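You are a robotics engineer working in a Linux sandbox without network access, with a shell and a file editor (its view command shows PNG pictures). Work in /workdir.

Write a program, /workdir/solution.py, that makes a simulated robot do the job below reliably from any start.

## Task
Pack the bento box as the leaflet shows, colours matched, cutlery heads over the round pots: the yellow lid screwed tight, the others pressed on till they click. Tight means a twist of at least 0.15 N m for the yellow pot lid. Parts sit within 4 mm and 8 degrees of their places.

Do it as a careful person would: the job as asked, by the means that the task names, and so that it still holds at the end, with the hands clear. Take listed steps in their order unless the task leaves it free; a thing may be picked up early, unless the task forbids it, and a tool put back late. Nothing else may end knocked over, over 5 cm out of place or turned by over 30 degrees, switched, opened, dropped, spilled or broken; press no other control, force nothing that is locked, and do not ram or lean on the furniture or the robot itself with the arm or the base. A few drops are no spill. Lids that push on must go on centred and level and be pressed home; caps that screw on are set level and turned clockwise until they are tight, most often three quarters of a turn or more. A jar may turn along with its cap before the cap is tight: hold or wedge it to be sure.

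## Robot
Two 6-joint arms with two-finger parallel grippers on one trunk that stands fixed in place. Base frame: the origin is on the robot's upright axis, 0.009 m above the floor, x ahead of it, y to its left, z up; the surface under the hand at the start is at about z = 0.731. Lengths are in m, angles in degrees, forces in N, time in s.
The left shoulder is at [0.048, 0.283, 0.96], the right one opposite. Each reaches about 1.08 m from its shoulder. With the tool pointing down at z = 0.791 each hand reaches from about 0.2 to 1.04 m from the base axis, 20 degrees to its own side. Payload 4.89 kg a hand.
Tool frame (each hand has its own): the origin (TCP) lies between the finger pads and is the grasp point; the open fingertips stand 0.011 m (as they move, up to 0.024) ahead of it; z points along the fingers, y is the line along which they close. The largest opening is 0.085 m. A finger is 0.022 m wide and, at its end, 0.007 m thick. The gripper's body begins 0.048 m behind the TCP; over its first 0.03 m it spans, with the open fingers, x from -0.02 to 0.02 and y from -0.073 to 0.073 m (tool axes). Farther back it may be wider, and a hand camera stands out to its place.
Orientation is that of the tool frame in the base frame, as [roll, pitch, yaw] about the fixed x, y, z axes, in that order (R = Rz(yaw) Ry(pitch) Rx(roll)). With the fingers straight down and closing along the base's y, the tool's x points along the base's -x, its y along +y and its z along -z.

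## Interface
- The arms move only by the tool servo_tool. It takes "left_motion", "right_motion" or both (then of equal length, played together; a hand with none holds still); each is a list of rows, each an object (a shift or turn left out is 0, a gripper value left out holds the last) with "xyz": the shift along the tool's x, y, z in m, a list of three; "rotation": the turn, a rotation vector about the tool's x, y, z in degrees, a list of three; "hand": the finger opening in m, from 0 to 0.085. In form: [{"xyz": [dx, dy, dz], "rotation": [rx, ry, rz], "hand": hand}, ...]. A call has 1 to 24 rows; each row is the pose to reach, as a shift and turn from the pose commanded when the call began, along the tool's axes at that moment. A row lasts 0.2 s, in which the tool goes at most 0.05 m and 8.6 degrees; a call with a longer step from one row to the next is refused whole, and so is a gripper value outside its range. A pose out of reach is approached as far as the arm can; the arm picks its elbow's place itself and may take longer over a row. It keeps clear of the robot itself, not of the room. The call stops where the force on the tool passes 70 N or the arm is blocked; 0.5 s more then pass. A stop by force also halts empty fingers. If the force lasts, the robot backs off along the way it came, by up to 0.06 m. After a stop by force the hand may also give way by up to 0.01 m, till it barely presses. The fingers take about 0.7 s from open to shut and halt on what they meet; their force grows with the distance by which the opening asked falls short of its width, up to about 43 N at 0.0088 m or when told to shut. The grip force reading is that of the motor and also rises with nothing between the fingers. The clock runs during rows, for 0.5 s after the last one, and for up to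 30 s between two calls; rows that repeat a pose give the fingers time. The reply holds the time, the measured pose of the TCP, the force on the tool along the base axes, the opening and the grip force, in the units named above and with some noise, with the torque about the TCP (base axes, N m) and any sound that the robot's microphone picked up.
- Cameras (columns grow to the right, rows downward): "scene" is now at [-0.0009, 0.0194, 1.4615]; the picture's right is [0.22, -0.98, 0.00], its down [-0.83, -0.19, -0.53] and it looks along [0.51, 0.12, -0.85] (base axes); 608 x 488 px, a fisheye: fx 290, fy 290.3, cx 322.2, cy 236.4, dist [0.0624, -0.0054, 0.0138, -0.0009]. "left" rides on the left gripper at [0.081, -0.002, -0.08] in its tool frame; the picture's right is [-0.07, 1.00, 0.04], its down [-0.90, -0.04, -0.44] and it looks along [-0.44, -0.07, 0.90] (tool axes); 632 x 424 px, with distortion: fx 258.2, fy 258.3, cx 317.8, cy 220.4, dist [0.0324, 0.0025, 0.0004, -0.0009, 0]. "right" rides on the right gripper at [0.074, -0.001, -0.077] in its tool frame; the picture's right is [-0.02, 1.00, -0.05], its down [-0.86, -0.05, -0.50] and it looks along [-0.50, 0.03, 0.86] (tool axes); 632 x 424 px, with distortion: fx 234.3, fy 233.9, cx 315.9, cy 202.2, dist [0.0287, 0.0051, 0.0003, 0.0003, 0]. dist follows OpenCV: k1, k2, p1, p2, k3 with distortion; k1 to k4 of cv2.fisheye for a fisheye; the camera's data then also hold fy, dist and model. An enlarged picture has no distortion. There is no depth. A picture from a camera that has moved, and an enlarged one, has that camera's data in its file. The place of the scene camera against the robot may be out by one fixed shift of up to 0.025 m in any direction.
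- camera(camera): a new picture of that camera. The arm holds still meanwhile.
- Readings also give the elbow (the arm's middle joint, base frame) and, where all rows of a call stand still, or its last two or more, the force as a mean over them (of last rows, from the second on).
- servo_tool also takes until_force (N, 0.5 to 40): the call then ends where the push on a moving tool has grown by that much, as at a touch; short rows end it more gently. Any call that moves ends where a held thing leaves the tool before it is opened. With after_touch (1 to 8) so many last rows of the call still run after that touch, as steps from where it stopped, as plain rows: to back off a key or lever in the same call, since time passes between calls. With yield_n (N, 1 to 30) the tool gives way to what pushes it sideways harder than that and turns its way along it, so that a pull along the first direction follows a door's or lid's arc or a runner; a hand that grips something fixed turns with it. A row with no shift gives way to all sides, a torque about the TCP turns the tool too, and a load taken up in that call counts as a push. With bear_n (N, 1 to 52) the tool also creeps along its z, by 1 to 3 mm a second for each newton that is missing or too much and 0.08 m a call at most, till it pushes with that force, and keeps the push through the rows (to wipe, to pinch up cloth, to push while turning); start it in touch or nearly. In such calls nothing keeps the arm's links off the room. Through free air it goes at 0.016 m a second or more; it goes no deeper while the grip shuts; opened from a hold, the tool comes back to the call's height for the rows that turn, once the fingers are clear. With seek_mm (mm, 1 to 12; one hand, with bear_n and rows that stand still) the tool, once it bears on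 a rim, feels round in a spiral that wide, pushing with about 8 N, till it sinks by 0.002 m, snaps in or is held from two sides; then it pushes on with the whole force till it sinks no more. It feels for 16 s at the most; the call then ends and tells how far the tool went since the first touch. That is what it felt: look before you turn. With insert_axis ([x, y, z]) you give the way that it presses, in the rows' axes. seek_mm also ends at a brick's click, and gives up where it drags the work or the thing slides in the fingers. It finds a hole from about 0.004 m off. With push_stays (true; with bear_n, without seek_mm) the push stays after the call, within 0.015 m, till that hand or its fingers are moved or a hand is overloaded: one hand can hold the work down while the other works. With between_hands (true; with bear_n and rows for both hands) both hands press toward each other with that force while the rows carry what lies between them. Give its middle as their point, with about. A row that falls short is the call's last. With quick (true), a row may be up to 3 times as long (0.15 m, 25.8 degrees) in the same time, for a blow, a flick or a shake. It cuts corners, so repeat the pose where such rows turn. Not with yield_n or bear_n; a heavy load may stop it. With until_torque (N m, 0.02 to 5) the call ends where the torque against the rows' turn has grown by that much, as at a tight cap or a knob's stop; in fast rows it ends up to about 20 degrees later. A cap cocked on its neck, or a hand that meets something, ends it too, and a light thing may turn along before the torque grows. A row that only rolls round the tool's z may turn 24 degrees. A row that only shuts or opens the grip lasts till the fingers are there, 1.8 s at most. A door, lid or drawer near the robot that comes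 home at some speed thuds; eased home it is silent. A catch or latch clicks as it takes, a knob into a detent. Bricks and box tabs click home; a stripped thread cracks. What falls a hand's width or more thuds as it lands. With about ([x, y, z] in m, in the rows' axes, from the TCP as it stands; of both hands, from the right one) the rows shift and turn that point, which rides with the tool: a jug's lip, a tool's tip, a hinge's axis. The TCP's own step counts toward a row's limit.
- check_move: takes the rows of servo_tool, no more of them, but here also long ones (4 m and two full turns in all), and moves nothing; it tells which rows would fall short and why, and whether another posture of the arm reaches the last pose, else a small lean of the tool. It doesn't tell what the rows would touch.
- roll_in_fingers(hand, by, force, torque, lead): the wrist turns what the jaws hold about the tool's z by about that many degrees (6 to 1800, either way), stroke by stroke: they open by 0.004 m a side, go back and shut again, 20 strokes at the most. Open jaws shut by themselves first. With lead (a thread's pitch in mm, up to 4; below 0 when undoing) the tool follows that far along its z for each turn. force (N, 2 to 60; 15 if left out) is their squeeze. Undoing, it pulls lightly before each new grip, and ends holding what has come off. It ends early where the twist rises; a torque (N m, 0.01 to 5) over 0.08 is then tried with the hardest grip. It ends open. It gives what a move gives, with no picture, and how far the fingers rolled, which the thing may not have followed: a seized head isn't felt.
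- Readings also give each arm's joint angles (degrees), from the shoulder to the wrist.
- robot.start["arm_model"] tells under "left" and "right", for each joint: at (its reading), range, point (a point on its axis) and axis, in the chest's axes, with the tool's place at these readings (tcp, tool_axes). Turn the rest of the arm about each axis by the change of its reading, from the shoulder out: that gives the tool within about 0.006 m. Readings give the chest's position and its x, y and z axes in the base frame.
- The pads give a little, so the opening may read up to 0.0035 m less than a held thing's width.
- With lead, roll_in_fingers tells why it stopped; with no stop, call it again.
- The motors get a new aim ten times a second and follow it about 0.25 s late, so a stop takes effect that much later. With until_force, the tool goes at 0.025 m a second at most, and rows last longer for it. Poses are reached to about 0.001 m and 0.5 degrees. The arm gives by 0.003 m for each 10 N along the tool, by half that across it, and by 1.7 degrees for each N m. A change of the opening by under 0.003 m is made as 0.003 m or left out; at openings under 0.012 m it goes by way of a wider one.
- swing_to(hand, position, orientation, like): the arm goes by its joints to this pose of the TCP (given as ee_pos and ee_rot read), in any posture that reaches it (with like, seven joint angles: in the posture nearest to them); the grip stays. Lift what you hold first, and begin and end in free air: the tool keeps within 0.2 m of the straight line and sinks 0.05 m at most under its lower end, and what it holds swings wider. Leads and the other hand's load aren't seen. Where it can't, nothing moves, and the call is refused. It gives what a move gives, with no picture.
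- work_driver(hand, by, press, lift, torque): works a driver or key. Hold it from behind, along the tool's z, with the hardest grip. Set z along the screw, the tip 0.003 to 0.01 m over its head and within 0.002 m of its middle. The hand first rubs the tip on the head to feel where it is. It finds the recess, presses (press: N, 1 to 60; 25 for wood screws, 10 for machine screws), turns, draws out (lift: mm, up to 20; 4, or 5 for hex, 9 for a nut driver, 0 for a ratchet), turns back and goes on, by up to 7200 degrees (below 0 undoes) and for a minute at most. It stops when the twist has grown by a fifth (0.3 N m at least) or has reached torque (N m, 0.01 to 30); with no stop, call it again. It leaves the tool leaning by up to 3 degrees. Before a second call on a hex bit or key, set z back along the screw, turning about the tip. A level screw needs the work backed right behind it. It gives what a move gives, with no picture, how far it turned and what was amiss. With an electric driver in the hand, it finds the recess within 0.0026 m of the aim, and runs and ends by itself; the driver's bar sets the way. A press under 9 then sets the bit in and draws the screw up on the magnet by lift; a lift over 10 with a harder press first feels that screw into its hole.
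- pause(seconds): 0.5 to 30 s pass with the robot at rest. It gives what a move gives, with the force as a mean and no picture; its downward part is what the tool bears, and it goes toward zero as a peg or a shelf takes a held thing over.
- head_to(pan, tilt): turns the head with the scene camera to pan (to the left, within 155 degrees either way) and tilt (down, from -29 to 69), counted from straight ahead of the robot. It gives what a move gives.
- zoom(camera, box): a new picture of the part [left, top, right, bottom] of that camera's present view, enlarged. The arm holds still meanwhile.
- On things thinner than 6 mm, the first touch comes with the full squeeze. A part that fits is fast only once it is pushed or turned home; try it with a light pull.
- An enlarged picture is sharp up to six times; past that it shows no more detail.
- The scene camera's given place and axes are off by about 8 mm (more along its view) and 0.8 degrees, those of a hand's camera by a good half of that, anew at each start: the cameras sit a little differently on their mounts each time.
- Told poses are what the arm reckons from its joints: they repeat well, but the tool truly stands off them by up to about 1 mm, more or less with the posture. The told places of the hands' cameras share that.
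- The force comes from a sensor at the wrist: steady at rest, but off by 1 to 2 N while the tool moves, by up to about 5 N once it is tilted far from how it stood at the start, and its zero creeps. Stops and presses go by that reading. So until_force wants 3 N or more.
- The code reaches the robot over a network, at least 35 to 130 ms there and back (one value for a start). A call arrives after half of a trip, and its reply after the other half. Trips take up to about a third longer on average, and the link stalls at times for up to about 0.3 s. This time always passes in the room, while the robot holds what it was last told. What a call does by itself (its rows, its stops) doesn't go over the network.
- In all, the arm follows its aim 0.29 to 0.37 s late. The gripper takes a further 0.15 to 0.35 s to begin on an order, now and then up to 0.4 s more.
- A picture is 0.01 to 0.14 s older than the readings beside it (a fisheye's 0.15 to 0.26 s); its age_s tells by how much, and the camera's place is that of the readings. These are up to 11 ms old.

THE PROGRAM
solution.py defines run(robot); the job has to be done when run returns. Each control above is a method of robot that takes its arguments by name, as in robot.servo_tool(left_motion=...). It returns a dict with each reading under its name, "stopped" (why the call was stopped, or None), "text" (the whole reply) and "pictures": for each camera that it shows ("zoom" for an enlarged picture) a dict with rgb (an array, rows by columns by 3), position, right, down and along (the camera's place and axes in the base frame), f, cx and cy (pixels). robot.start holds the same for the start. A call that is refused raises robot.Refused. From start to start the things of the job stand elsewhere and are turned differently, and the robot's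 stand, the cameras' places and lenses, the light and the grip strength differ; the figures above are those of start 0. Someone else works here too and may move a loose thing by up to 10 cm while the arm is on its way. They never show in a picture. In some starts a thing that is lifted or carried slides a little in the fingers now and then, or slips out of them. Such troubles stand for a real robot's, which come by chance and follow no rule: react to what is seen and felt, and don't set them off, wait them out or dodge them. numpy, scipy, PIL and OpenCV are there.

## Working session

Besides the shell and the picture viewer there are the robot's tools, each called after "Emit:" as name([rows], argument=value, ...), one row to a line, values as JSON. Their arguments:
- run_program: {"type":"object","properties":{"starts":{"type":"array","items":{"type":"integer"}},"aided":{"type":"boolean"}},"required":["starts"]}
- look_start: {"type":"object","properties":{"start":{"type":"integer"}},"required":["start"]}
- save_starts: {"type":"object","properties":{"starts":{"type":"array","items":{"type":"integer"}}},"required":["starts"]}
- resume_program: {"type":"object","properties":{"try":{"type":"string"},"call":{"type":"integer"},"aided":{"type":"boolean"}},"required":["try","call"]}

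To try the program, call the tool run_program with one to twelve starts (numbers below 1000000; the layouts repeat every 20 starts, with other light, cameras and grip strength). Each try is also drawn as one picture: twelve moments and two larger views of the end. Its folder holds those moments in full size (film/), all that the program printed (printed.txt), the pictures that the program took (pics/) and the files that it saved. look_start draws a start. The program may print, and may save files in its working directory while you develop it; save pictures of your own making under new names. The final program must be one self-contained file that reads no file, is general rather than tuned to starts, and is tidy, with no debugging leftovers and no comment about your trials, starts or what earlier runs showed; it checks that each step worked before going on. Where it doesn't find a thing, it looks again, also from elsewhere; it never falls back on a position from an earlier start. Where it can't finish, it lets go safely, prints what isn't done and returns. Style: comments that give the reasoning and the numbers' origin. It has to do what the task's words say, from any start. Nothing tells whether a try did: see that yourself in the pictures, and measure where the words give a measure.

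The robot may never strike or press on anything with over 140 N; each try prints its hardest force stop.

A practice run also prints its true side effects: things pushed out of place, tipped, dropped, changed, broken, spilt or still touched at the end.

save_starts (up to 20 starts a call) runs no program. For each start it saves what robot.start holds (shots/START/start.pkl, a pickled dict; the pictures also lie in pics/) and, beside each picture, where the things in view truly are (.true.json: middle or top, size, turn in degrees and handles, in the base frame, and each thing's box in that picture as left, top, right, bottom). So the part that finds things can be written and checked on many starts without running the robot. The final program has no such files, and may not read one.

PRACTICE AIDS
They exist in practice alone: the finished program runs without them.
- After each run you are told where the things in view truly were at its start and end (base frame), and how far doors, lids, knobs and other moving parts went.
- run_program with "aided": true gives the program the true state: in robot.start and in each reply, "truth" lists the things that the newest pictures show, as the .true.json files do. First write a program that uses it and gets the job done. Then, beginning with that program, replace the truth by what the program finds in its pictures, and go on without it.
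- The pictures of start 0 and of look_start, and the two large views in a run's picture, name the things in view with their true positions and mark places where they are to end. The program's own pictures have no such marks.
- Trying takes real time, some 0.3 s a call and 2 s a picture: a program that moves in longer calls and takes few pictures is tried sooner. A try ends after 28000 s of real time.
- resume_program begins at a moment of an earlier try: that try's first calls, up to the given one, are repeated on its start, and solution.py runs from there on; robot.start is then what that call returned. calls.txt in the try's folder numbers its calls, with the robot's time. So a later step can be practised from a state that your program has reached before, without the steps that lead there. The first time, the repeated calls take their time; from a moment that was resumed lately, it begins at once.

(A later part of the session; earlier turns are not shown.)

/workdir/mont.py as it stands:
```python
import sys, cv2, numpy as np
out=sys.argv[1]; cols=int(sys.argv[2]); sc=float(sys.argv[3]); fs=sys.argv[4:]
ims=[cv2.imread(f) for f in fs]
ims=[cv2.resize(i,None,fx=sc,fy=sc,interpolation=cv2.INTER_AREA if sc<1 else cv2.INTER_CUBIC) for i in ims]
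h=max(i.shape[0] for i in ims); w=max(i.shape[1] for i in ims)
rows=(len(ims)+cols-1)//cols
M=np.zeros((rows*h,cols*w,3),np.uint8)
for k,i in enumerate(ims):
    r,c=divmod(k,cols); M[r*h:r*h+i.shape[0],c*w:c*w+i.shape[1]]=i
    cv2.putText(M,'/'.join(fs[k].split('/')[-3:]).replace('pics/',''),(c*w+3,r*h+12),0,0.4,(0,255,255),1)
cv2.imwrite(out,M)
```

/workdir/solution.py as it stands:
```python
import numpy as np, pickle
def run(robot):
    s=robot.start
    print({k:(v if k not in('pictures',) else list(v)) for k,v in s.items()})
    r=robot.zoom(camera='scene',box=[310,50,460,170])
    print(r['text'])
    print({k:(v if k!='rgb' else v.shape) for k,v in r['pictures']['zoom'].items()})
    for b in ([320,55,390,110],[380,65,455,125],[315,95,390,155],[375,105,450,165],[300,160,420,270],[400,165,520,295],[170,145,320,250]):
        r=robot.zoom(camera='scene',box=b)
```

View /workdir/tmp/a.png

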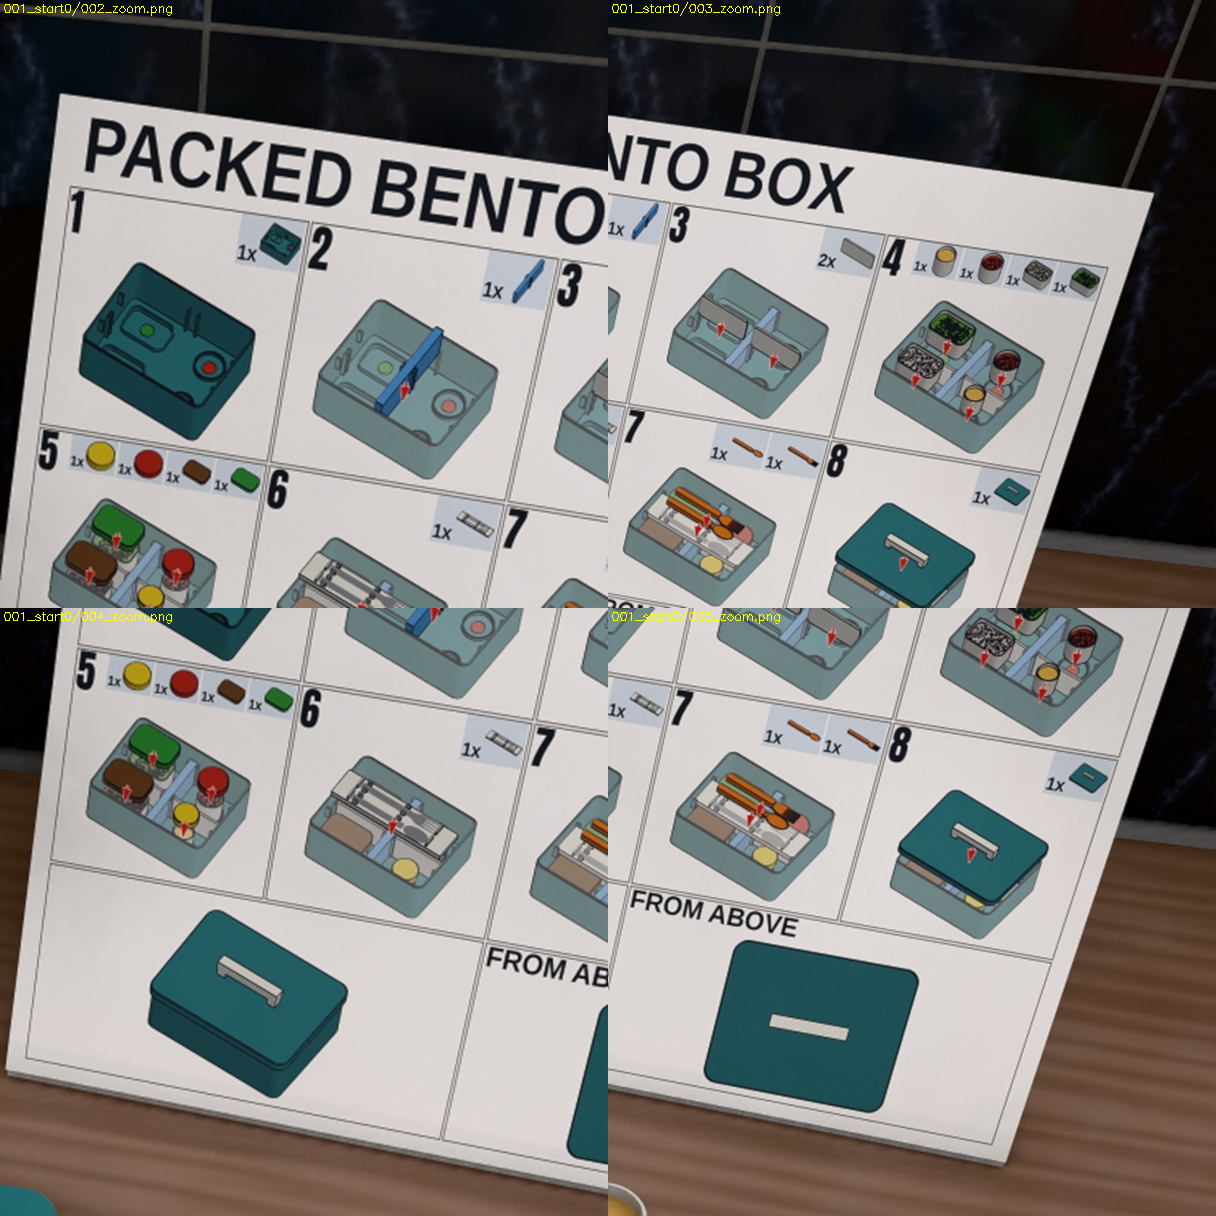

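View /workdir/tmp/b.png

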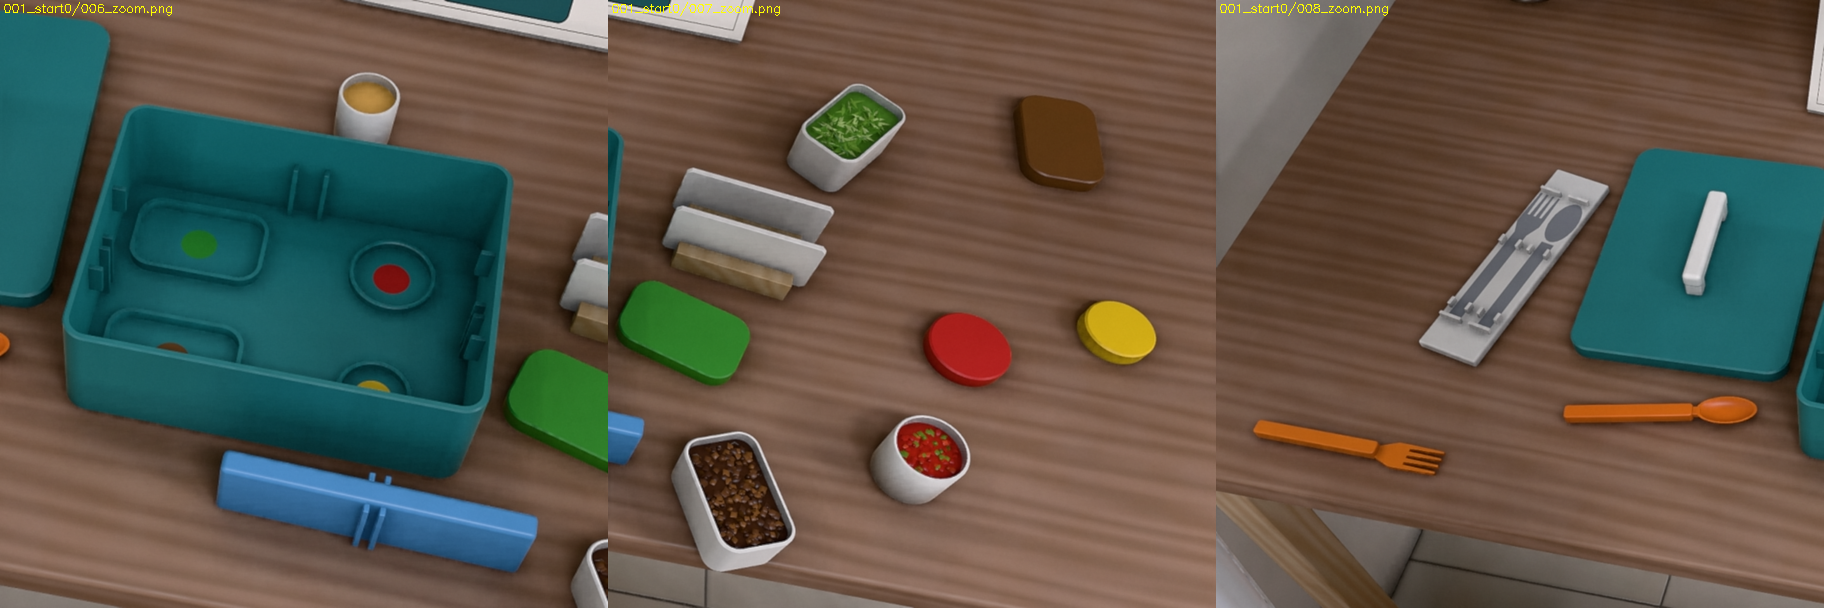

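View /workdir/runs/001_start0/film.png

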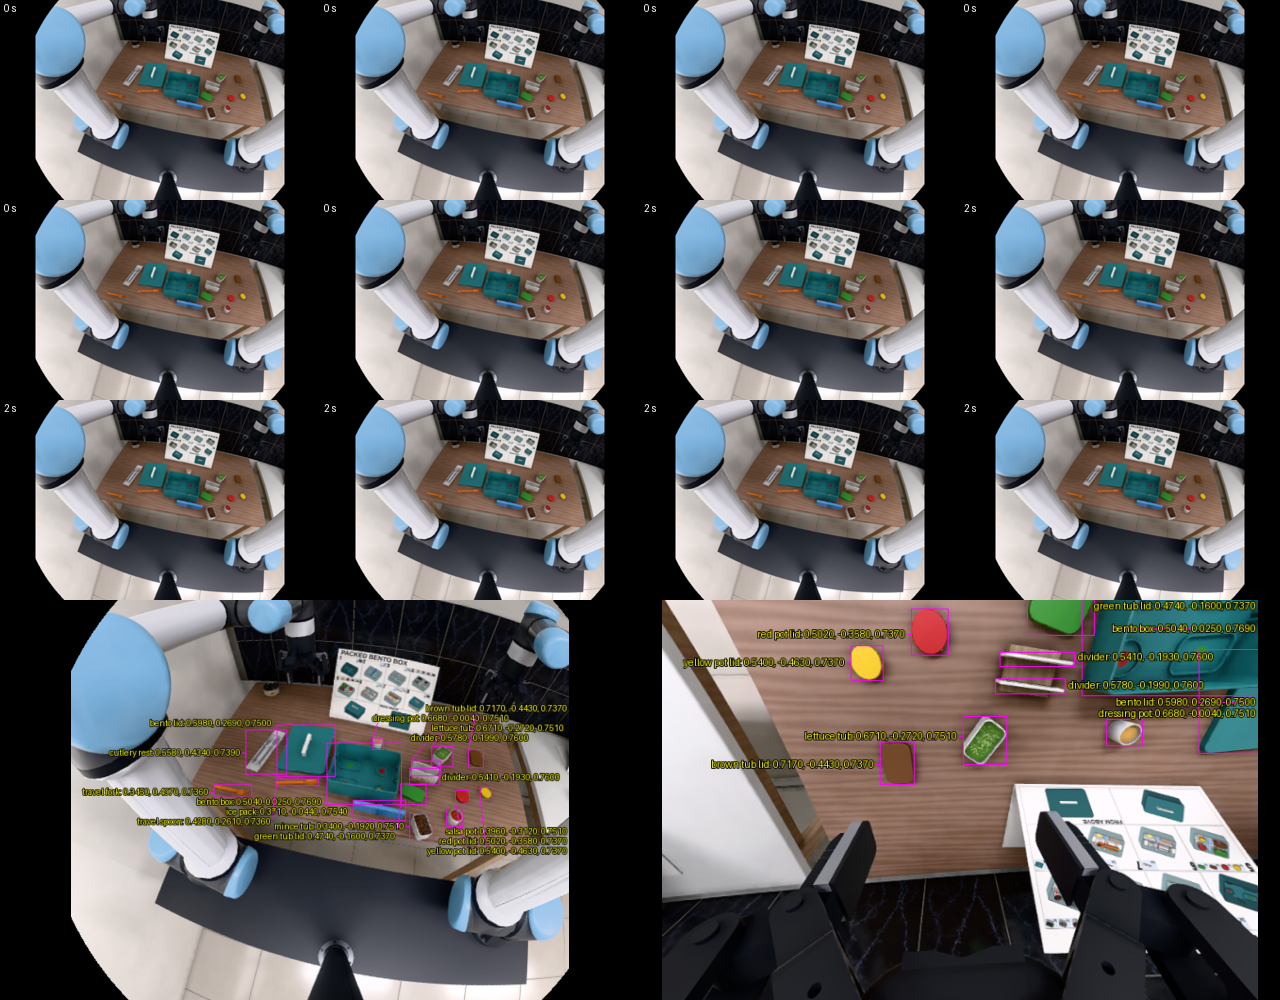

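```bash
cd /workdir; python3 - <<'E'
import json,pickle,cv2
for s in range(10):
    st=pickle.load(open(f'shots/{s}/start.pkl','rb'))
    print(s, st['left_ee_pos'],st['right_ee_pos'],st['head pan, tilt'],st['left_ee_rot'],st['right_ee_rot'])
    T=json.load(open(f'shots/{s}/pics/000_scene.true.json'))['things']
    print('   ','; '.join(f"{t['name']} {t['centre'][0]:.2f},{t['centre'][1]:.2f} {t['yaw']:.0f}"+(f" TILT {t['tilt']}" if t['tilt'] else '') for t in T))
    print('   ',T[0]['size'],T[0]['foot_top_z'],len(T))
    im=st['pictures']['scene']['rgb'][30:370,60:580,::-1]
    cv2.imwrite(f'tmp/s{s}.png',im)
E
python3 mont.py tmp/a.png 3 1.2 tmp/s[1-9].png
```

```text
0 [0.5811, 0.2396, 1.0632] [0.614, -0.3323, 1.0861] [12.8, 58.2] [-180.0, 0.0, 180.0] [-180.0, 0.1, 180.0]
    bento box 0.50,0.03 -91; ice pack 0.37,-0.04 178; divider 0.54,-0.19 81; divider 0.58,-0.20 81; lettuce tub 0.67,-0.27 143; mince tub 0.34,-0.19 -157; salsa pot 0.40,-0.31 -88; dressing pot 0.67,-0.00 33; travel fork 0.34,0.50 -89; travel spoon 0.43,0.26 -77; cutlery rest 0.56,0.43 -11; green tub lid 0.47,-0.16 -109; brown tub lid 0.72,-0.44 179; red pot lid 0.50,-0.36 -173; yellow pot lid 0.54,-0.46 -97; bento lid 0.60,0.27 3
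    [0.237, 0.181, 0.075] [0.731, 0.807] 16
1 [0.5873, 0.1606, 1.0206] [0.5763, -0.3589, 1.1018] [-8.6, 54.3] [-180.0, -0.1, 180.0] [179.9, 0.1, 179.9]
    bento box 0.47,0.03 180; ice pack 0.31,-0.05 1; divider 0.42,-0.52 -48; divider 0.40,-0.54 -48; lettuce tub 0.53,-0.24 106; mince tub 0.33,-0.22 -40; salsa pot 0.62,-0.14 -33; dressing pot 0.39,-0.40 44; travel fork 0.35,0.37 -102; travel spoon 0.34,0.16 72; cutlery rest 0.48,0.34 -97; green tub lid 0.65,-0.46 -33; brown tub lid 0.56,-0.37 -79; red pot lid 0.46,-0.11 178; yellow pot lid 0.42,-0.31 -177; bento lid 0.63,0.28 -100
    [0.229, 0.175, 0.073] [0.741, 0.814] 16
2 [0.6391, 0.2157, 0.9906] [0.5173, -0.2922, 1.0809] [2.9, 47.4] [-180.0, 0.0, -180.0] [180.0, 0.0, 180.0]
    bento box 0.68,0.01 -95; ice pack 0.54,0.07 163; divider 0.49,-0.13 -4; divider 0.50,-0.17 -4; lettuce tub 0.61,-0.20 62; mince tub 0.81,-0.16 -109; salsa pot 0.73,-0.36 89; dressing pot 0.72,-0.18 103; travel fork 0.50,0.46 -86; travel spoon 0.47,0.13 -105; cutlery rest 0.57,0.33 -99; green tub lid 0.51,-0.42 51; brown tub lid 0.56,-0.30 176; red pot lid 0.81,-0.44 3; yellow pot lid 0.72,-0.53 158; bento lid 0.75,0.33 180
    [0.24, 0.183, 0.076] [0.731, 0.807] 16
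3 [0.5482, 0.1175, 1.0007] [0.4906, -0.3357, 1.0778] [-3.6, 58.8] [180.0, 0.1, -180.0] [180.0, 0.0, -179.9]
    bento box 0.55,-0.03 -167; ice pack 0.39,-0.19 164; divider 0.60,-0.28 105; divider 0.64,-0.27 105; lettuce tub 0.51,-0.28 -92; mince tub 0.39,-0.34 157; salsa pot 0.64,-0.52 115; dressing pot 0.72,-0.23 30; travel fork 0.36,0.28 -103; travel spoon 0.34,0.09 -96; cutlery rest 0.42,0.24 -100; green tub lid 0.38,-0.48 119; brown tub lid 0.66,-0.44 24; red pot lid 0.47,-0.54 130; yellow pot lid 0.46,-0.61 -99; bento lid 0.62,0.20 178
    [0.235, 0.179, 0.075] [0.744, 0.818] 16
4 [0.5676, 0.3793, 1.0378] [0.6238, -0.2134, 1.0866] [-3.1, 58.1] [180.0, 0.0, 180.0] [180.0, 0.0, -180.0]
    bento box 0.59,0.08 105; ice pack 0.45,0.01 21; divider 0.74,-0.12 88; divider 0.78,-0.12 88; lettuce tub 0.61,-0.11 60; mince tub 0.54,-0.21 -15; salsa pot 0.77,0.03 77; dressing pot 0.56,-0.43 49; travel fork 0.39,0.46 -84; travel spoon 0.40,0.23 101; cutlery rest 0.53,0.36 -99; green tub lid 0.75,-0.26 -85; brown tub lid 0.65,-0.24 178; red pot lid 0.53,-0.34 41; yellow pot lid 0.47,-0.12 91; bento lid 0.72,0.41 -1
    [0.23, 0.175, 0.073] [0.746, 0.819] 16
5 [0.6073, 0.407, 1.0564] [0.6563, -0.1656, 1.0365] [-1.7, 60.5] [180.0, 0.0, 180.0] [-180.0, 0.0, 180.0]
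    bento box 0.49,0.08 -100; ice pack 0.32,0.05 4; divider 0.67,0.10 -111; divider 0.64,0.11 -111; lettuce tub 0.43,-0.17 -175; mince tub 0.63,-0.14 -131; salsa pot 0.38,-0.25 175; dressing pot 0.57,-0.29 -53; travel fork 0.35,0.23 86; travel spoon 0.43,0.35 83; cutlery rest 0.53,0.38 -101; green tub lid 0.47,-0.30 -32; brown tub lid 0.38,-0.40 33; red pot lid 0.71,-0.35 -32; yellow pot lid 0.62,-0.47 -151; bento lid 0.73,0.38 79
    [0.239, 0.182, 0.076] [0.739, 0.815] 16
6 [0.5633, 0.1945, 1.0452] [0.5961, -0.2013, 1.0204] [-7.2, 51.2] [180.0, 0.0, 180.0] [180.0, 0.0, -180.0]
    bento box 0.56,-0.01 -90; ice pack 0.45,0.15 88; divider 0.51,-0.25 -155; divider 0.49,-0.21 -155; lettuce tub 0.60,-0.23 -93; mince tub 0.58,-0.32 175; salsa pot 0.71,-0.18 45; dressing pot 0.37,-0.46 55; travel fork 0.37,0.03 94; travel spoon 0.45,0.42 107; cutlery rest 0.68,0.18 159; green tub lid 0.71,-0.29 26; brown tub lid 0.44,-0.34 -151; red pot lid 0.65,-0.45 166; yellow pot lid 0.57,-0.57 -114; bento lid 0.64,0.42 122
    [0.236, 0.18, 0.075] [0.733, 0.808] 16
7 [0.6654, 0.2982, 1.0777] [0.5874, -0.2669, 1.004] [3.4, 59.1] [-180.0, 0.0, 180.0] [180.0, 0.0, -180.0]
    bento box 0.54,0.03 168; ice pack 0.35,0.04 168; divider 0.35,-0.17 -39; divider 0.33,-0.20 -39; lettuce tub 0.55,-0.16 96; mince tub 0.72,-0.19 -68; salsa pot 0.34,-0.43 164; dressing pot 0.43,-0.31 -25; travel fork 0.34,0.45 -92; travel spoon 0.34,0.26 -104; cutlery rest 0.44,0.30 -91; green tub lid 0.53,-0.31 78; brown tub lid 0.45,-0.16 -10; red pot lid 0.63,-0.29 -143; yellow pot lid 0.62,-0.41 4; bento lid 0.59,0.31 -98
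    [0.231, 0.176, 0.073] [0.748, 0.821] 16
8 [0.6425, 0.0814, 0.9852] [0.5238, -0.4222, 0.9957] [-2.3, 59.3] [-180.0, 0.0, 180.0] [180.0, 0.0, -180.0]
    bento box 0.71,-0.01 -85; ice pack 0.54,0.02 -3; divider 0.64,-0.57 92; divider 0.68,-0.57 -88; lettuce tub 0.48,-0.19 -19; mince tub 0.56,-0.30 81; salsa pot 0.75,-0.54 -82; dressing pot 0.54,-0.12 -11; travel fork 0.47,0.05 77; travel spoon 0.42,0.33 99; cutlery rest 0.50,0.27 -92; green tub lid 0.51,-0.38 -17; brown tub lid 0.50,-0.53 -93; red pot lid 0.71,-0.40 -109; yellow pot lid 0.72,-0.28 34; bento lid 0.68,0.31 -94
    [0.243, 0.185, 0.077] [0.73, 0.807] 16
9 [0.6208, 0.106, 1.0172] [0.6171, -0.5102, 1.0205] [-10.9, 49.8] [179.9, 0.1, 179.9] [180.0, 0.0, 179.9]
    bento box 0.65,-0.12 -98; ice pack 0.48,0.03 -161; divider 0.46,-0.55 -74; divider 0.43,-0.56 -74; lettuce tub 0.78,-0.23 -91; mince tub 0.70,-0.36 -72; salsa pot 0.44,-0.35 -75; dressing pot 0.70,-0.43 114; travel fork 0.46,-0.16 -115; travel spoon 0.48,0.34 -81; cutlery rest 0.53,0.23 -116; green tub lid 0.52,-0.32 10; brown tub lid 0.54,-0.41 -79; red pot lid 0.86,-0.43 -157; yellow pot lid 0.59,-0.59 -141; bento lid 0.74,0.22 -123
    [0.21, 0.16, 0.067] [0.738, 0.804] 16
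```

View /workdir/tmp/a.png

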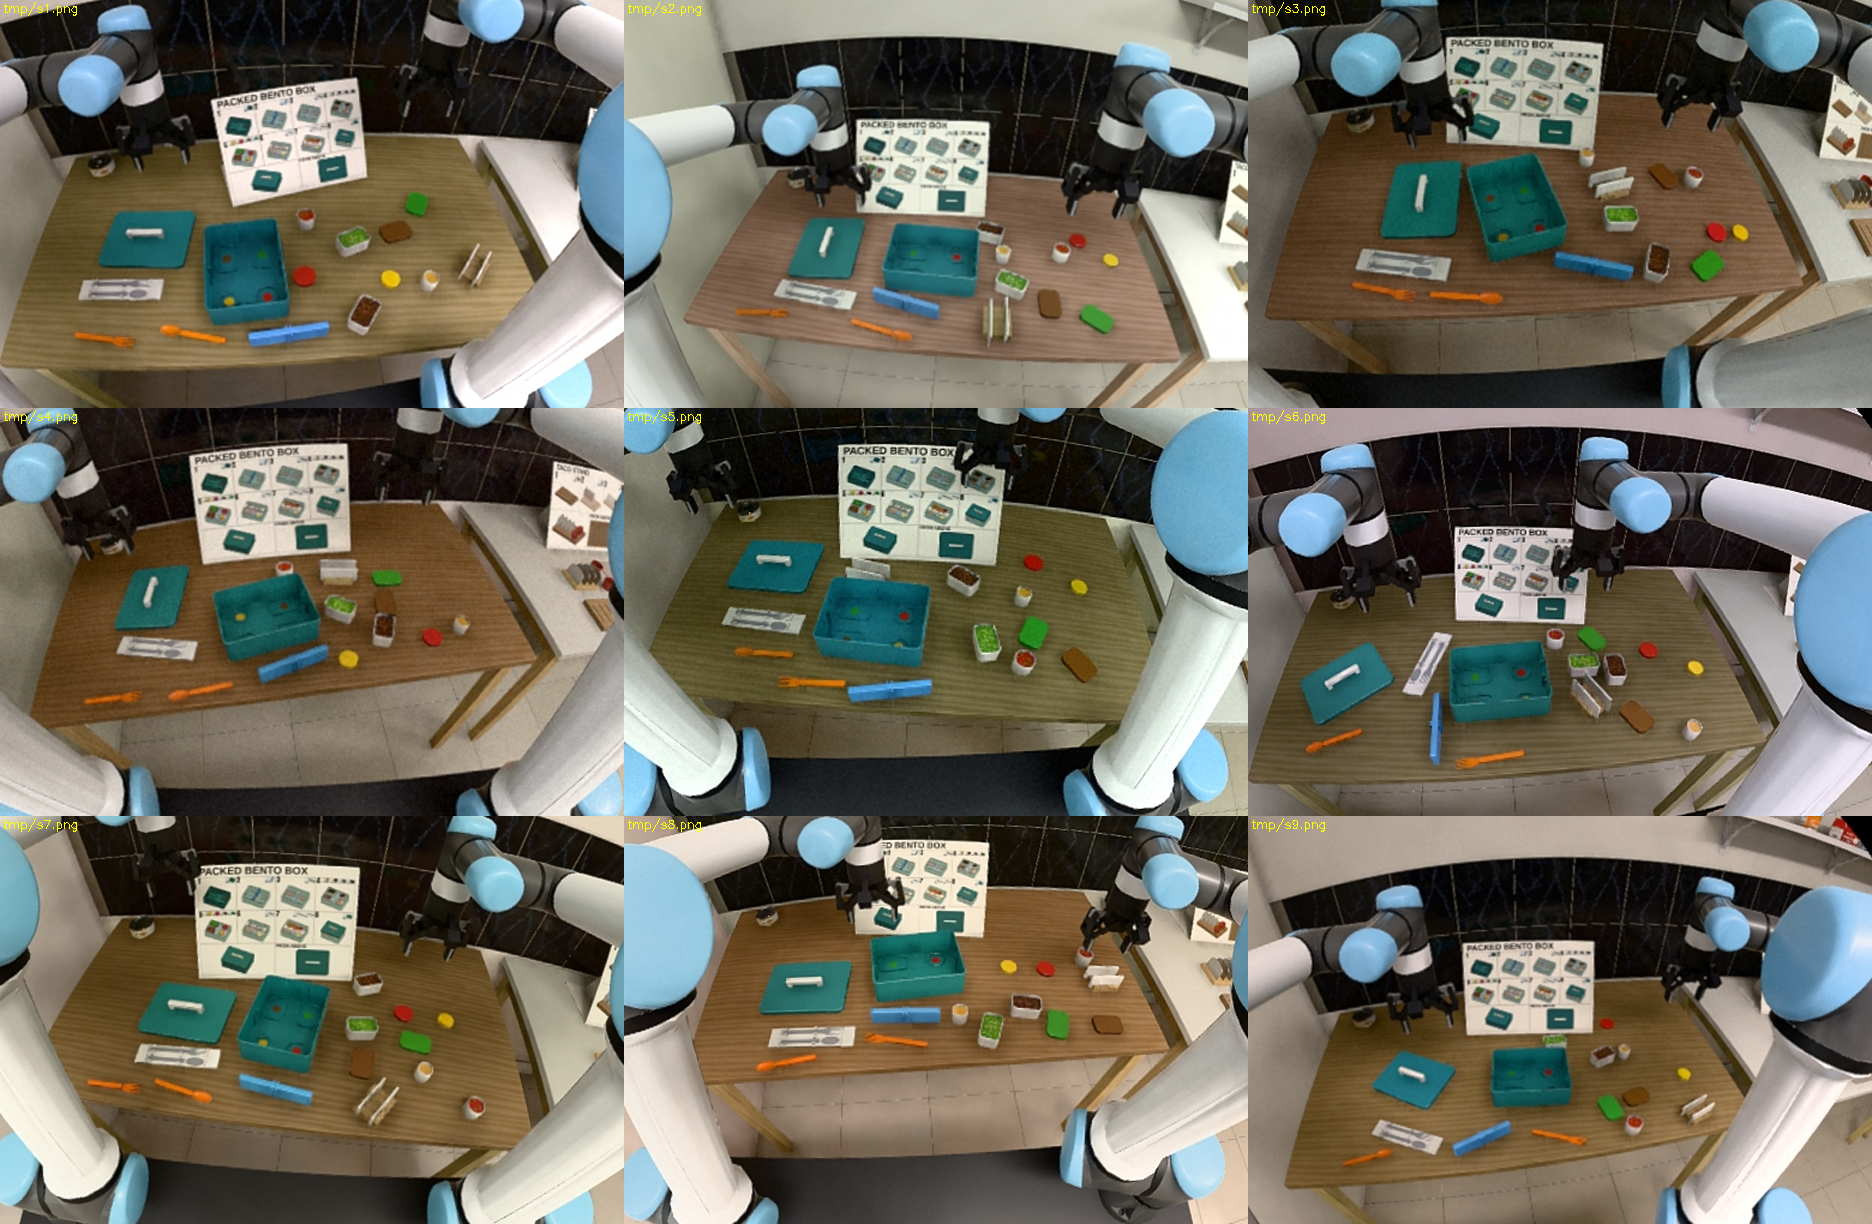

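```bash
cd /workdir; mkdir -p dev; cat > dev/base0.py <<'E'
import numpy as np, pickle, os, time, sys
from scipy.spatial.transform import Rotation as Rot
def down(yaw, tilt=0.0, roll=0.0):
    # tool pointing down; yaw 0 = start posture (camera on the robot's side, looking ahead)
    return Rot.from_euler('z',yaw,degrees=True).as_matrix()@np.diag([-1.,1,-1])@Rot.from_euler('yx',[tilt,roll],degrees=True).as_matrix()
class Arm:
    def __init__(s,robot,side):
        s.robot=robot; s.side=side; s.read(robot.start); s.p=s.pos.copy(); s.R=s.rot.copy()
    def read(s,r):
        s.r=r; s.pos=np.array(r[s.side+'_ee_pos']); s.rot=Rot.from_euler('xyz',r[s.side+'_ee_rot'],degrees=True).as_matrix()
        s.F=np.array(r[s.side+'_wrist_force']); s.w=r[s.side+'_gripper_width']
    def move(s,p=None,R=None,hand=None,step=0.04,hold=0,**kw):
        p=s.p if p is None else np.array(p,float); R=s.R if R is None else R
        rv=Rot.from_matrix(s.R.T@R).as_rotvec(degrees=True)
        n=int(max(1,np.ceil(np.linalg.norm(p-s.p)/step),np.ceil(np.linalg.norm(rv)/8)))
        P=[(s.p+(p-s.p)*k/n,s.R@Rot.from_rotvec(rv*k/n,degrees=True).as_matrix()) for k in range(1,n+1)]+[(p,R)]*hold
        for i in range(0,len(P),24):
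            rows=[]
            for q,Q in P[i:i+24]:
                row={'xyz':(s.R.T@(q-s.p)).tolist(),'rotation':Rot.from_matrix(s.R.T@Q).as_rotvec(degrees=True).tolist()}
                if hand is not None: row['hand']=hand
                rows.append(row)
            r=s.robot.servo_tool(**{s.side+'_motion':rows},**kw); s.read(r); s.p,s.R=q,Q
            if r['stopped']:
                print('STOP',r['stopped']); s.p=s.pos.copy(); s.R=s.rot.copy(); break
        return r
E
cat dev/base0.py > solution.py; cat >> solution.py <<'E'
def run(robot):
    print(os.getcwd(), os.listdir('.'), os.path.exists('/workdir/dev'))
    L=Arm(robot,'left'); R=Arm(robot,'right')
    log=[]
    def shot(a,boxes=()):
        t=time.time()
        r=robot.camera(camera=a.side); log.append(r); print('cam',time.time()-t, r['clock'])
        for b in boxes:
            r=robot.zoom(camera=a.side,box=b); log.append(r)
    t=time.time()
    r=L.move([0.504,0.025,0.95],down(0)); print(time.time()-t, r['text'], list(r), list(r['pictures']))
    shot(L,[[100,0,530,424]])
    print(log[0]['text'], list(log[0])); print(log[1]['text'], list(log[1]))
    for yaw in (90,-90,160):
        r=L.move([0.504,0.025,0.92],down(yaw*0.5)); r=L.move([0.504,0.025,0.92],down(yaw)); print(r['text'])
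        shot(L,[[100,0,530,424]])
    L.move([0.504,0.025,0.92],down(0))
    L.move([0.6,0.434,0.86],down(-11+90)); shot(L,[[100,0,530,424]])
    L.move([0.43,0.261,0.80],down(13)); shot(L,[[100,0,530,424]])
    L.move([0.345,0.497,0.80],down(1)); shot(L,[[100,0,530,424]])
    L.move([0.45,0.4,1.0],down(1));
    R.move([0.56,-0.196,0.86],down(-9)); shot(R,[[100,0,530,424]])
    R.move([0.56,-0.196,0.86],down(81)); shot(R,[[100,0,530,424]])
    R.move([0.371,-0.044,0.86],down(-2)); shot(R,[[100,0,530,424]])
    print(R.r['text'])
    pickle.dump(log,open('log.pkl','wb'))
E
```

```text
(no output)
```

Emit:
run_program(starts=[0])

```text
start 0: the program crashed; ended at 2 s after 2 calls; force stops 0; side effects: none; picture: runs/003_start0/film.png
truly, at the start (base frame, m): bento box middle [0.504, 0.025, 0.769], turned -91.0 degrees; ice pack middle [0.371, -0.044, 0.754], turned 178.0 degrees; divider middle [0.541, -0.193, 0.76], turned 81.0 degrees; divider middle [0.578, -0.199, 0.76], turned 81.0 degrees; lettuce tub middle [0.671, -0.272, 0.751], turned 143.0 degrees; mince tub middle [0.34, -0.192, 0.751], turned -157.0 degrees; salsa pot middle [0.396, -0.312, 0.751], turned -88.0 degrees; dressing pot middle [0.668, -0.004, 0.751], turned 33.0 degrees; travel fork middle [0.345, 0.497, 0.736], turned -89.0 degrees; travel spoon middle [0.428, 0.261, 0.736], turned -77.0 degrees; cutlery rest middle [0.558, 0.434, 0.739], turned -11.0 degrees; green tub lid middle [0.474, -0.16, 0.737], turned -109.0 degrees; brown tub lid middle [0.717, -0.443, 0.737], turned 179.0 degrees; red pot lid middle [0.502, -0.358, 0.737], turned -173.0 degrees; yellow pot lid middle [0.54, -0.463, 0.737], turned -97.0 degrees; bento lid middle [0.598, 0.269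, 0.75], turned 3.0 degrees
truly, at the end (base frame, m): bento box middle [0.504, 0.025, 0.769], turned -91.0 degrees; ice pack middle [0.371, -0.044, 0.754], turned 178.0 degrees; divider middle [0.541, -0.193, 0.76], turned 81.0 degrees; divider middle [0.578, -0.199, 0.76], turned 81.0 degrees; lettuce tub middle [0.671, -0.272, 0.751], turned 143.0 degrees; mince tub middle [0.34, -0.192, 0.751], turned -157.0 degrees; salsa pot middle [0.396, -0.312, 0.751], turned -88.0 degrees; dressing pot middle [0.668, -0.004, 0.751], turned 33.0 degrees; travel fork middle [0.345, 0.497, 0.736], turned -89.0 degrees; travel spoon middle [0.428, 0.261, 0.736], turned -77.0 degrees; cutlery rest middle [0.558, 0.434, 0.739], turned -11.0 degrees; green tub lid middle [0.474, -0.16, 0.737], turned -109.0 degrees; brown tub lid middle [0.717, -0.443, 0.737], turned 179.0 degrees; red pot lid middle [0.502, -0.358, 0.737], turned -173.0 degrees; yellow pot lid middle [0.54, -0.463, 0.737], turned -97.0 degrees; bento lid middle [0.598, 0.269, 0.75], turned 3.0 degrees
/workdir/runs/003_start0 ['.link', 'solution.py', 'printed.txt', 'pics'] True
1.4543883800506592 clock: 2.2
left_ee_pos: [0.5037, 0.025, 0.9503]
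left_ee_rot: [179.9, 0.0, 180.0]
left_wrist_force: [0.0, 0.0, -0.1]
left_wrist_torque: [-0.01, 0.01, 0.0]
left_gripper_width: 0.0851
left_finger_force: 0.0
left_joint angles: [28.7, 17.4, 0.0, 98.8, 116.2, 90.1, 28.6]
left_elbow: [0.1681, 0.3532, 1.366]
right_ee_pos: [0.6139, -0.3325, 1.086]
right_ee_rot: [-180.0, 0.1, 180.0]
right_wrist_force: [-0.1, -0.1, -0.2]
right_wrist_torque: [0.01, -0.02, 0.01]
right_gripper_width: 0.0851
right_finger_force: 0.0
right_joint angles: [-4.9, 7.6, 0.0, 90.3, 97.9, 90.0, -4.9]
right_elbow: [0.1161, -0.418, 1.3809]
left joints allow a turn about the tool's z of: [200.0, -140.0]
chest position: [-0.0, -0.0001, 0.96]
chest axes: [[1.0, -0.0001, 0.0], [0.0001, 1.0, 0.0001], [0.0, -0.0001, 1.0]]
head pan, tilt: [12.8, 58.2] ['stopped', 'text', 'clock', 'left_ee_pos', 'left_ee_rot', 'left_wrist_force', 'left_wrist_torque', 'left_gripper_width', 'left_finger_force', 'left_joint angles', 'left_elbow', 'right_ee_pos', 'right_ee_rot', 'right_wrist_force', 'right_wrist_torque', 'right_gripper_width', 'right_finger_force', 'right_joint angles', 'right_elbow', "left joints allow a turn about the tool's z of", 'chest position', 'chest axes', 'head pan, tilt', 'pictures'] []
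Traceback (most recent call last):
  File "solution.py", line 38, in run
    shot(L,[[100,0,530,424]])
    ~~~~^^^^^^^^^^^^^^^^^^^^^
  File "solution.py", line 33, in shot
    r=robot.camera(camera=a.side); log.append(r); print('cam',time.time()-t, r['clock'])
                                                                             ~^^^^^^^^^
KeyError: 'clock'
```

```bash
cd /workdir; sed -i "s/, r\['clock'\])/)/" solution.py; sed -i "s/r=L.move(\[0.504,0.025,0.92\],down(yaw)); print(r\['text'\])/r=L.move([0.504,0.025,0.92],down(yaw)); print(r['left_joint angles'],r['left_ee_pos'],r['left_ee_rot'])/; s/(90,-90,160)/(90,-90,-170)/" solution.py
```

```text
(no output)
```

Emit:
run_program(starts=[0], aided=true)

```text
start 0: the program ran to its end; ended at 44 s after 35 calls; force stops 0; side effects: none; picture: runs/004_start0/film.png
truly, at the start (base frame, m): bento box middle [0.504, 0.025, 0.769], turned -91.0 degrees; ice pack middle [0.371, -0.044, 0.754], turned 178.0 degrees; divider middle [0.541, -0.193, 0.76], turned 81.0 degrees; divider middle [0.578, -0.199, 0.76], turned 81.0 degrees; lettuce tub middle [0.671, -0.272, 0.751], turned 143.0 degrees; mince tub middle [0.34, -0.192, 0.751], turned -157.0 degrees; salsa pot middle [0.396, -0.312, 0.751], turned -88.0 degrees; dressing pot middle [0.668, -0.004, 0.751], turned 33.0 degrees; travel fork middle [0.345, 0.497, 0.736], turned -89.0 degrees; travel spoon middle [0.428, 0.261, 0.736], turned -77.0 degrees; cutlery rest middle [0.558, 0.434, 0.739], turned -11.0 degrees; green tub lid middle [0.474, -0.16, 0.737], turned -109.0 degrees; brown tub lid middle [0.717, -0.443, 0.737], turned 179.0 degrees; red pot lid middle [0.502, -0.358, 0.737], turned -173.0 degrees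; yellow pot lid middle [0.54, -0.463, 0.737], turned -97.0 degrees; bento lid middle [0.598, 0.269, 0.75], turned 3.0 degrees
truly, at the end (base frame, m): bento box middle [0.504, 0.025, 0.769], turned -91.0 degrees; ice pack middle [0.371, -0.044, 0.754], turned 178.0 degrees; divider middle [0.541, -0.193, 0.76], turned 81.0 degrees; divider middle [0.578, -0.199, 0.76], turned 81.0 degrees; mince tub middle [0.34, -0.192, 0.751], turned -157.0 degrees; salsa pot middle [0.396, -0.312, 0.751], turned -88.0 degrees; dressing pot middle [0.668, -0.004, 0.751], turned 33.0 degrees; travel fork middle [0.345, 0.497, 0.736], turned -89.0 degrees; travel spoon middle [0.428, 0.261, 0.736], turned -77.0 degrees; cutlery rest middle [0.558, 0.434, 0.739], turned -11.0 degrees; green tub lid middle [0.474, -0.16, 0.737], turned -109.0 degrees; red pot lid middle [0.502, -0.358, 0.737], turned -173.0 degrees; yellow pot lid middle [0.54, -0.463, 0.737], turned -97.0 degrees; bento lid middle [0.598, 0.269, 0.75], turned 3.0 degrees; divider rack middle [0.56, -0.196, 0.741], turned -99.0 degrees
t_elbow: [0.1691, 0.3532, 1.365]
right_ee_pos: [0.6139, -0.3324, 1.086]
right_ee_rot: [-180.0, 0.1, 180.0]
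right_wrist_force: [-0.1, 0.1, -0.1]
right_wrist_torque: [-0.01, -0.01, 0.0]
right_gripper_width: 0.0851
right_finger_force: 0.0
right_joint angles: [-4.9, 7.6, 0.0, 90.3, 97.9, 90.0, -4.9]
right_elbow: [0.1161, -0.418, 1.3809]
left joints allow a turn about the tool's z of: [200.0, -140.0]
chest position: [-0.0, -0.0001, 0.96]
chest axes: [[1.0, -0.0001, 0.0], [0.0001, 1.0, 0.0001], [0.0, -0.0001, 1.0]]
head pan, tilt: [12.8, 58.2] ['stopped', 'text', 'clock', 'left_ee_pos', 'left_ee_rot', 'left_wrist_force', 'left_wrist_torque', 'left_gripper_width', 'left_finger_force', 'left_joint angles', 'left_elbow', 'right_ee_pos', 'right_ee_rot', 'right_wrist_force', 'right_wrist_torque', 'right_gripper_width', 'right_finger_force', 'right_joint angles', 'right_elbow', "left joints allow a turn about the tool's z of", 'chest position', 'chest axes', 'head pan, tilt', 'truth', 'pictures'] []
cam 0.697502613067627
taken ['stopped', 'text', 'taken', 'truth', 'pictures']
1.02 times; it has an f, cx and cy of its own ['stopped', 'text', '1.02 times; it has an f, cx and cy of its own', 'truth', 'pictures']
[28.5, 19.4, 0.0, 101.0, 120.3, 89.8, 118.5] [0.5041, 0.0254, 0.9199] [179.8, -0.1, -90.0]
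cam 0.9333748817443848
[28.6, 19.4, 0.0, 101.0, 120.3, 90.0, -61.5] [0.504, 0.0252, 0.9201] [-179.9, -0.1, 89.9]
cam 0.7975153923034668
[28.6, 19.4, 0.0, 101.0, 120.3, 90.1, -141.5] [0.5041, 0.0252, 0.9201] [-179.9, 0.0, 9.9]
cam 0.670844316482544
cam 0.5806927680969238
cam 1.030660629272461
cam 0.5816633701324463
cam 0.5746281147003174
cam 0.910851240158081
cam 0.6113889217376709
clock: 43.6
left_ee_pos: [0.4501, 0.4004, 1.0004]
left_ee_rot: [-179.9, -0.1, -179.0]
left_wrist_force: [-0.1, 0.2, -0.6]
left_wrist_torque: [-0.03, -0.03, 0.0]
left_gripper_width: 0.0851
left_finger_force: 0.0
left_joint angles: [-17.2, -13.9, 0.0, 123.3, 109.3, 90.0, -16.2]
left_elbow: [-0.0361, 0.3829, 1.372]
right_ee_pos: [0.3709, -0.044, 0.8602]
right_ee_rot: [179.8, 0.1, 178.2]
right_wrist_force: [0.3, 0.2, 0.0]
right_wrist_torque: [-0.03, 0.04, 0.0]
right_gripper_width: 0.0851
right_finger_force: 0.0
right_joint angles: [34.4, 11.9, 0.0, 122.4, 134.5, 89.9, 36.2]
right_elbow: [0.129, -0.3651, 1.3759]
right joints allow a turn about the tool's z of: [130.0, -210.0]
chest position: [-0.0, -0.0, 0.96]
chest axes: [[1.0, 0.0, 0.0], [0.0, 1.0, 0.0], [0.0, 0.0, 1.0]]
head pan, tilt: [12.8, 58.2]
```

```bash
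cd /workdir; d=$(ls -d runs/* | tail -1); echo $d; cut -c1-400 $d/printed.txt | sed -n '20,45p'; ls $d/pics | tr '\n' ' '
```

```text
runs/004_start0
chest position: [-0.0, -0.0001, 0.96]
chest axes: [[1.0, -0.0001, 0.0], [0.0001, 1.0, 0.0001], [0.0, -0.0001, 1.0]]
head pan, tilt: [12.8, 58.2] ['stopped', 'text', 'clock', 'left_ee_pos', 'left_ee_rot', 'left_wrist_force', 'left_wrist_torque', 'left_gripper_width', 'left_finger_force', 'left_joint angles', 'left_elbow', 'right_ee_pos', 'right_ee_rot', 'right_wrist_force', 'right_wrist_torque', 'right_gripper_width', 'right_finger_force', 'right_joint angles', 'right_elbow', "left joints allow a turn about the 
cam 0.697502613067627
taken ['stopped', 'text', 'taken', 'truth', 'pictures']
1.02 times; it has an f, cx and cy of its own ['stopped', 'text', '1.02 times; it has an f, cx and cy of its own', 'truth', 'pictures']
[28.5, 19.4, 0.0, 101.0, 120.3, 89.8, 118.5] [0.5041, 0.0254, 0.9199] [179.8, -0.1, -90.0]
cam 0.9333748817443848
[28.6, 19.4, 0.0, 101.0, 120.3, 90.0, -61.5] [0.504, 0.0252, 0.9201] [-179.9, -0.1, 89.9]
cam 0.7975153923034668
[28.6, 19.4, 0.0, 101.0, 120.3, 90.1, -141.5] [0.5041, 0.0252, 0.9201] [-179.9, 0.0, 9.9]
cam 0.670844316482544
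cam 0.5806927680969238
cam 1.030660629272461
cam 0.5816633701324463
cam 0.5746281147003174
cam 0.910851240158081
cam 0.6113889217376709
clock: 43.6
left_ee_pos: [0.4501, 0.4004, 1.0004]
left_ee_rot: [-179.9, -0.1, -179.0]
left_wrist_force: [-0.1, 0.2, -0.6]
left_wrist_torque: [-0.03, -0.03, 0.0]
left_gripper_width: 0.0851
left_finger_force: 0.0
left_joint angles: [-17.2, -13.9, 0.0, 123.3, 109.3, 90.0, -16.2]
000_left.json 000_left.png 000_right.json 000_right.png 000_scene.json 000_scene.png 002_left.json 002_left.png 003_zoom.json 003_zoom.png 007_left.json 007_left.png 008_zoom.json 008_zoom.png 012_left.json 012_left.png 013_zoom.json 013_zoom.png 016_left.json 016_left.png 017_zoom.json 017_zoom.png 021_left.json 021_left.png 022_zoom.json 022_zoom.png 025_left.json 025_left.png 026_zoom.json 026_zoom.png 028_left.json 028_left.png 029_zoom.json 029_zoom.png 033_right.json 033_right.png 034_zoom.json 034_zoom.png 037_right.json 037_right.png 038_zoom.json 038_zoom.png 040_right.json 040_right.png 041_zoom.json 041_zoom.png 
```

```bash
cd /workdir; d=runs/004_start0/pics; python3 mont.py tmp/a.png 2 1 $d/0{03,08,13,17}_zoom.png; python3 mont.py tmp/b.png 3 1 $d/0{22,26,29,34,38,41}_zoom.png; cat $d/003_zoom.json $d/002_left.json
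```

```text
{"position": [0.4251, 0.0221, 1.0297], "right": [0.0689, 0.9969, -0.0383], "down": [0.8972, -0.0452, 0.4392], "along": [0.4362, -0.0647, -0.8976], "f": 262.4, "cx": 318.1, "cy": 218.6, "age_s": 0.104}{"position": [0.4251, 0.022, 1.0297], "right": [0.0689, 0.997, -0.0377], "down": [0.8973, -0.0454, 0.4392], "along": [0.4362, -0.0641, -0.8976], "f": 258.2, "cx": 317.8, "cy": 220.4, "fy": 258.3, "dist": [0.0324, 0.0025, 0.0004, -0.0009, 0], "model": "radial", "age_s": 0.121}
```

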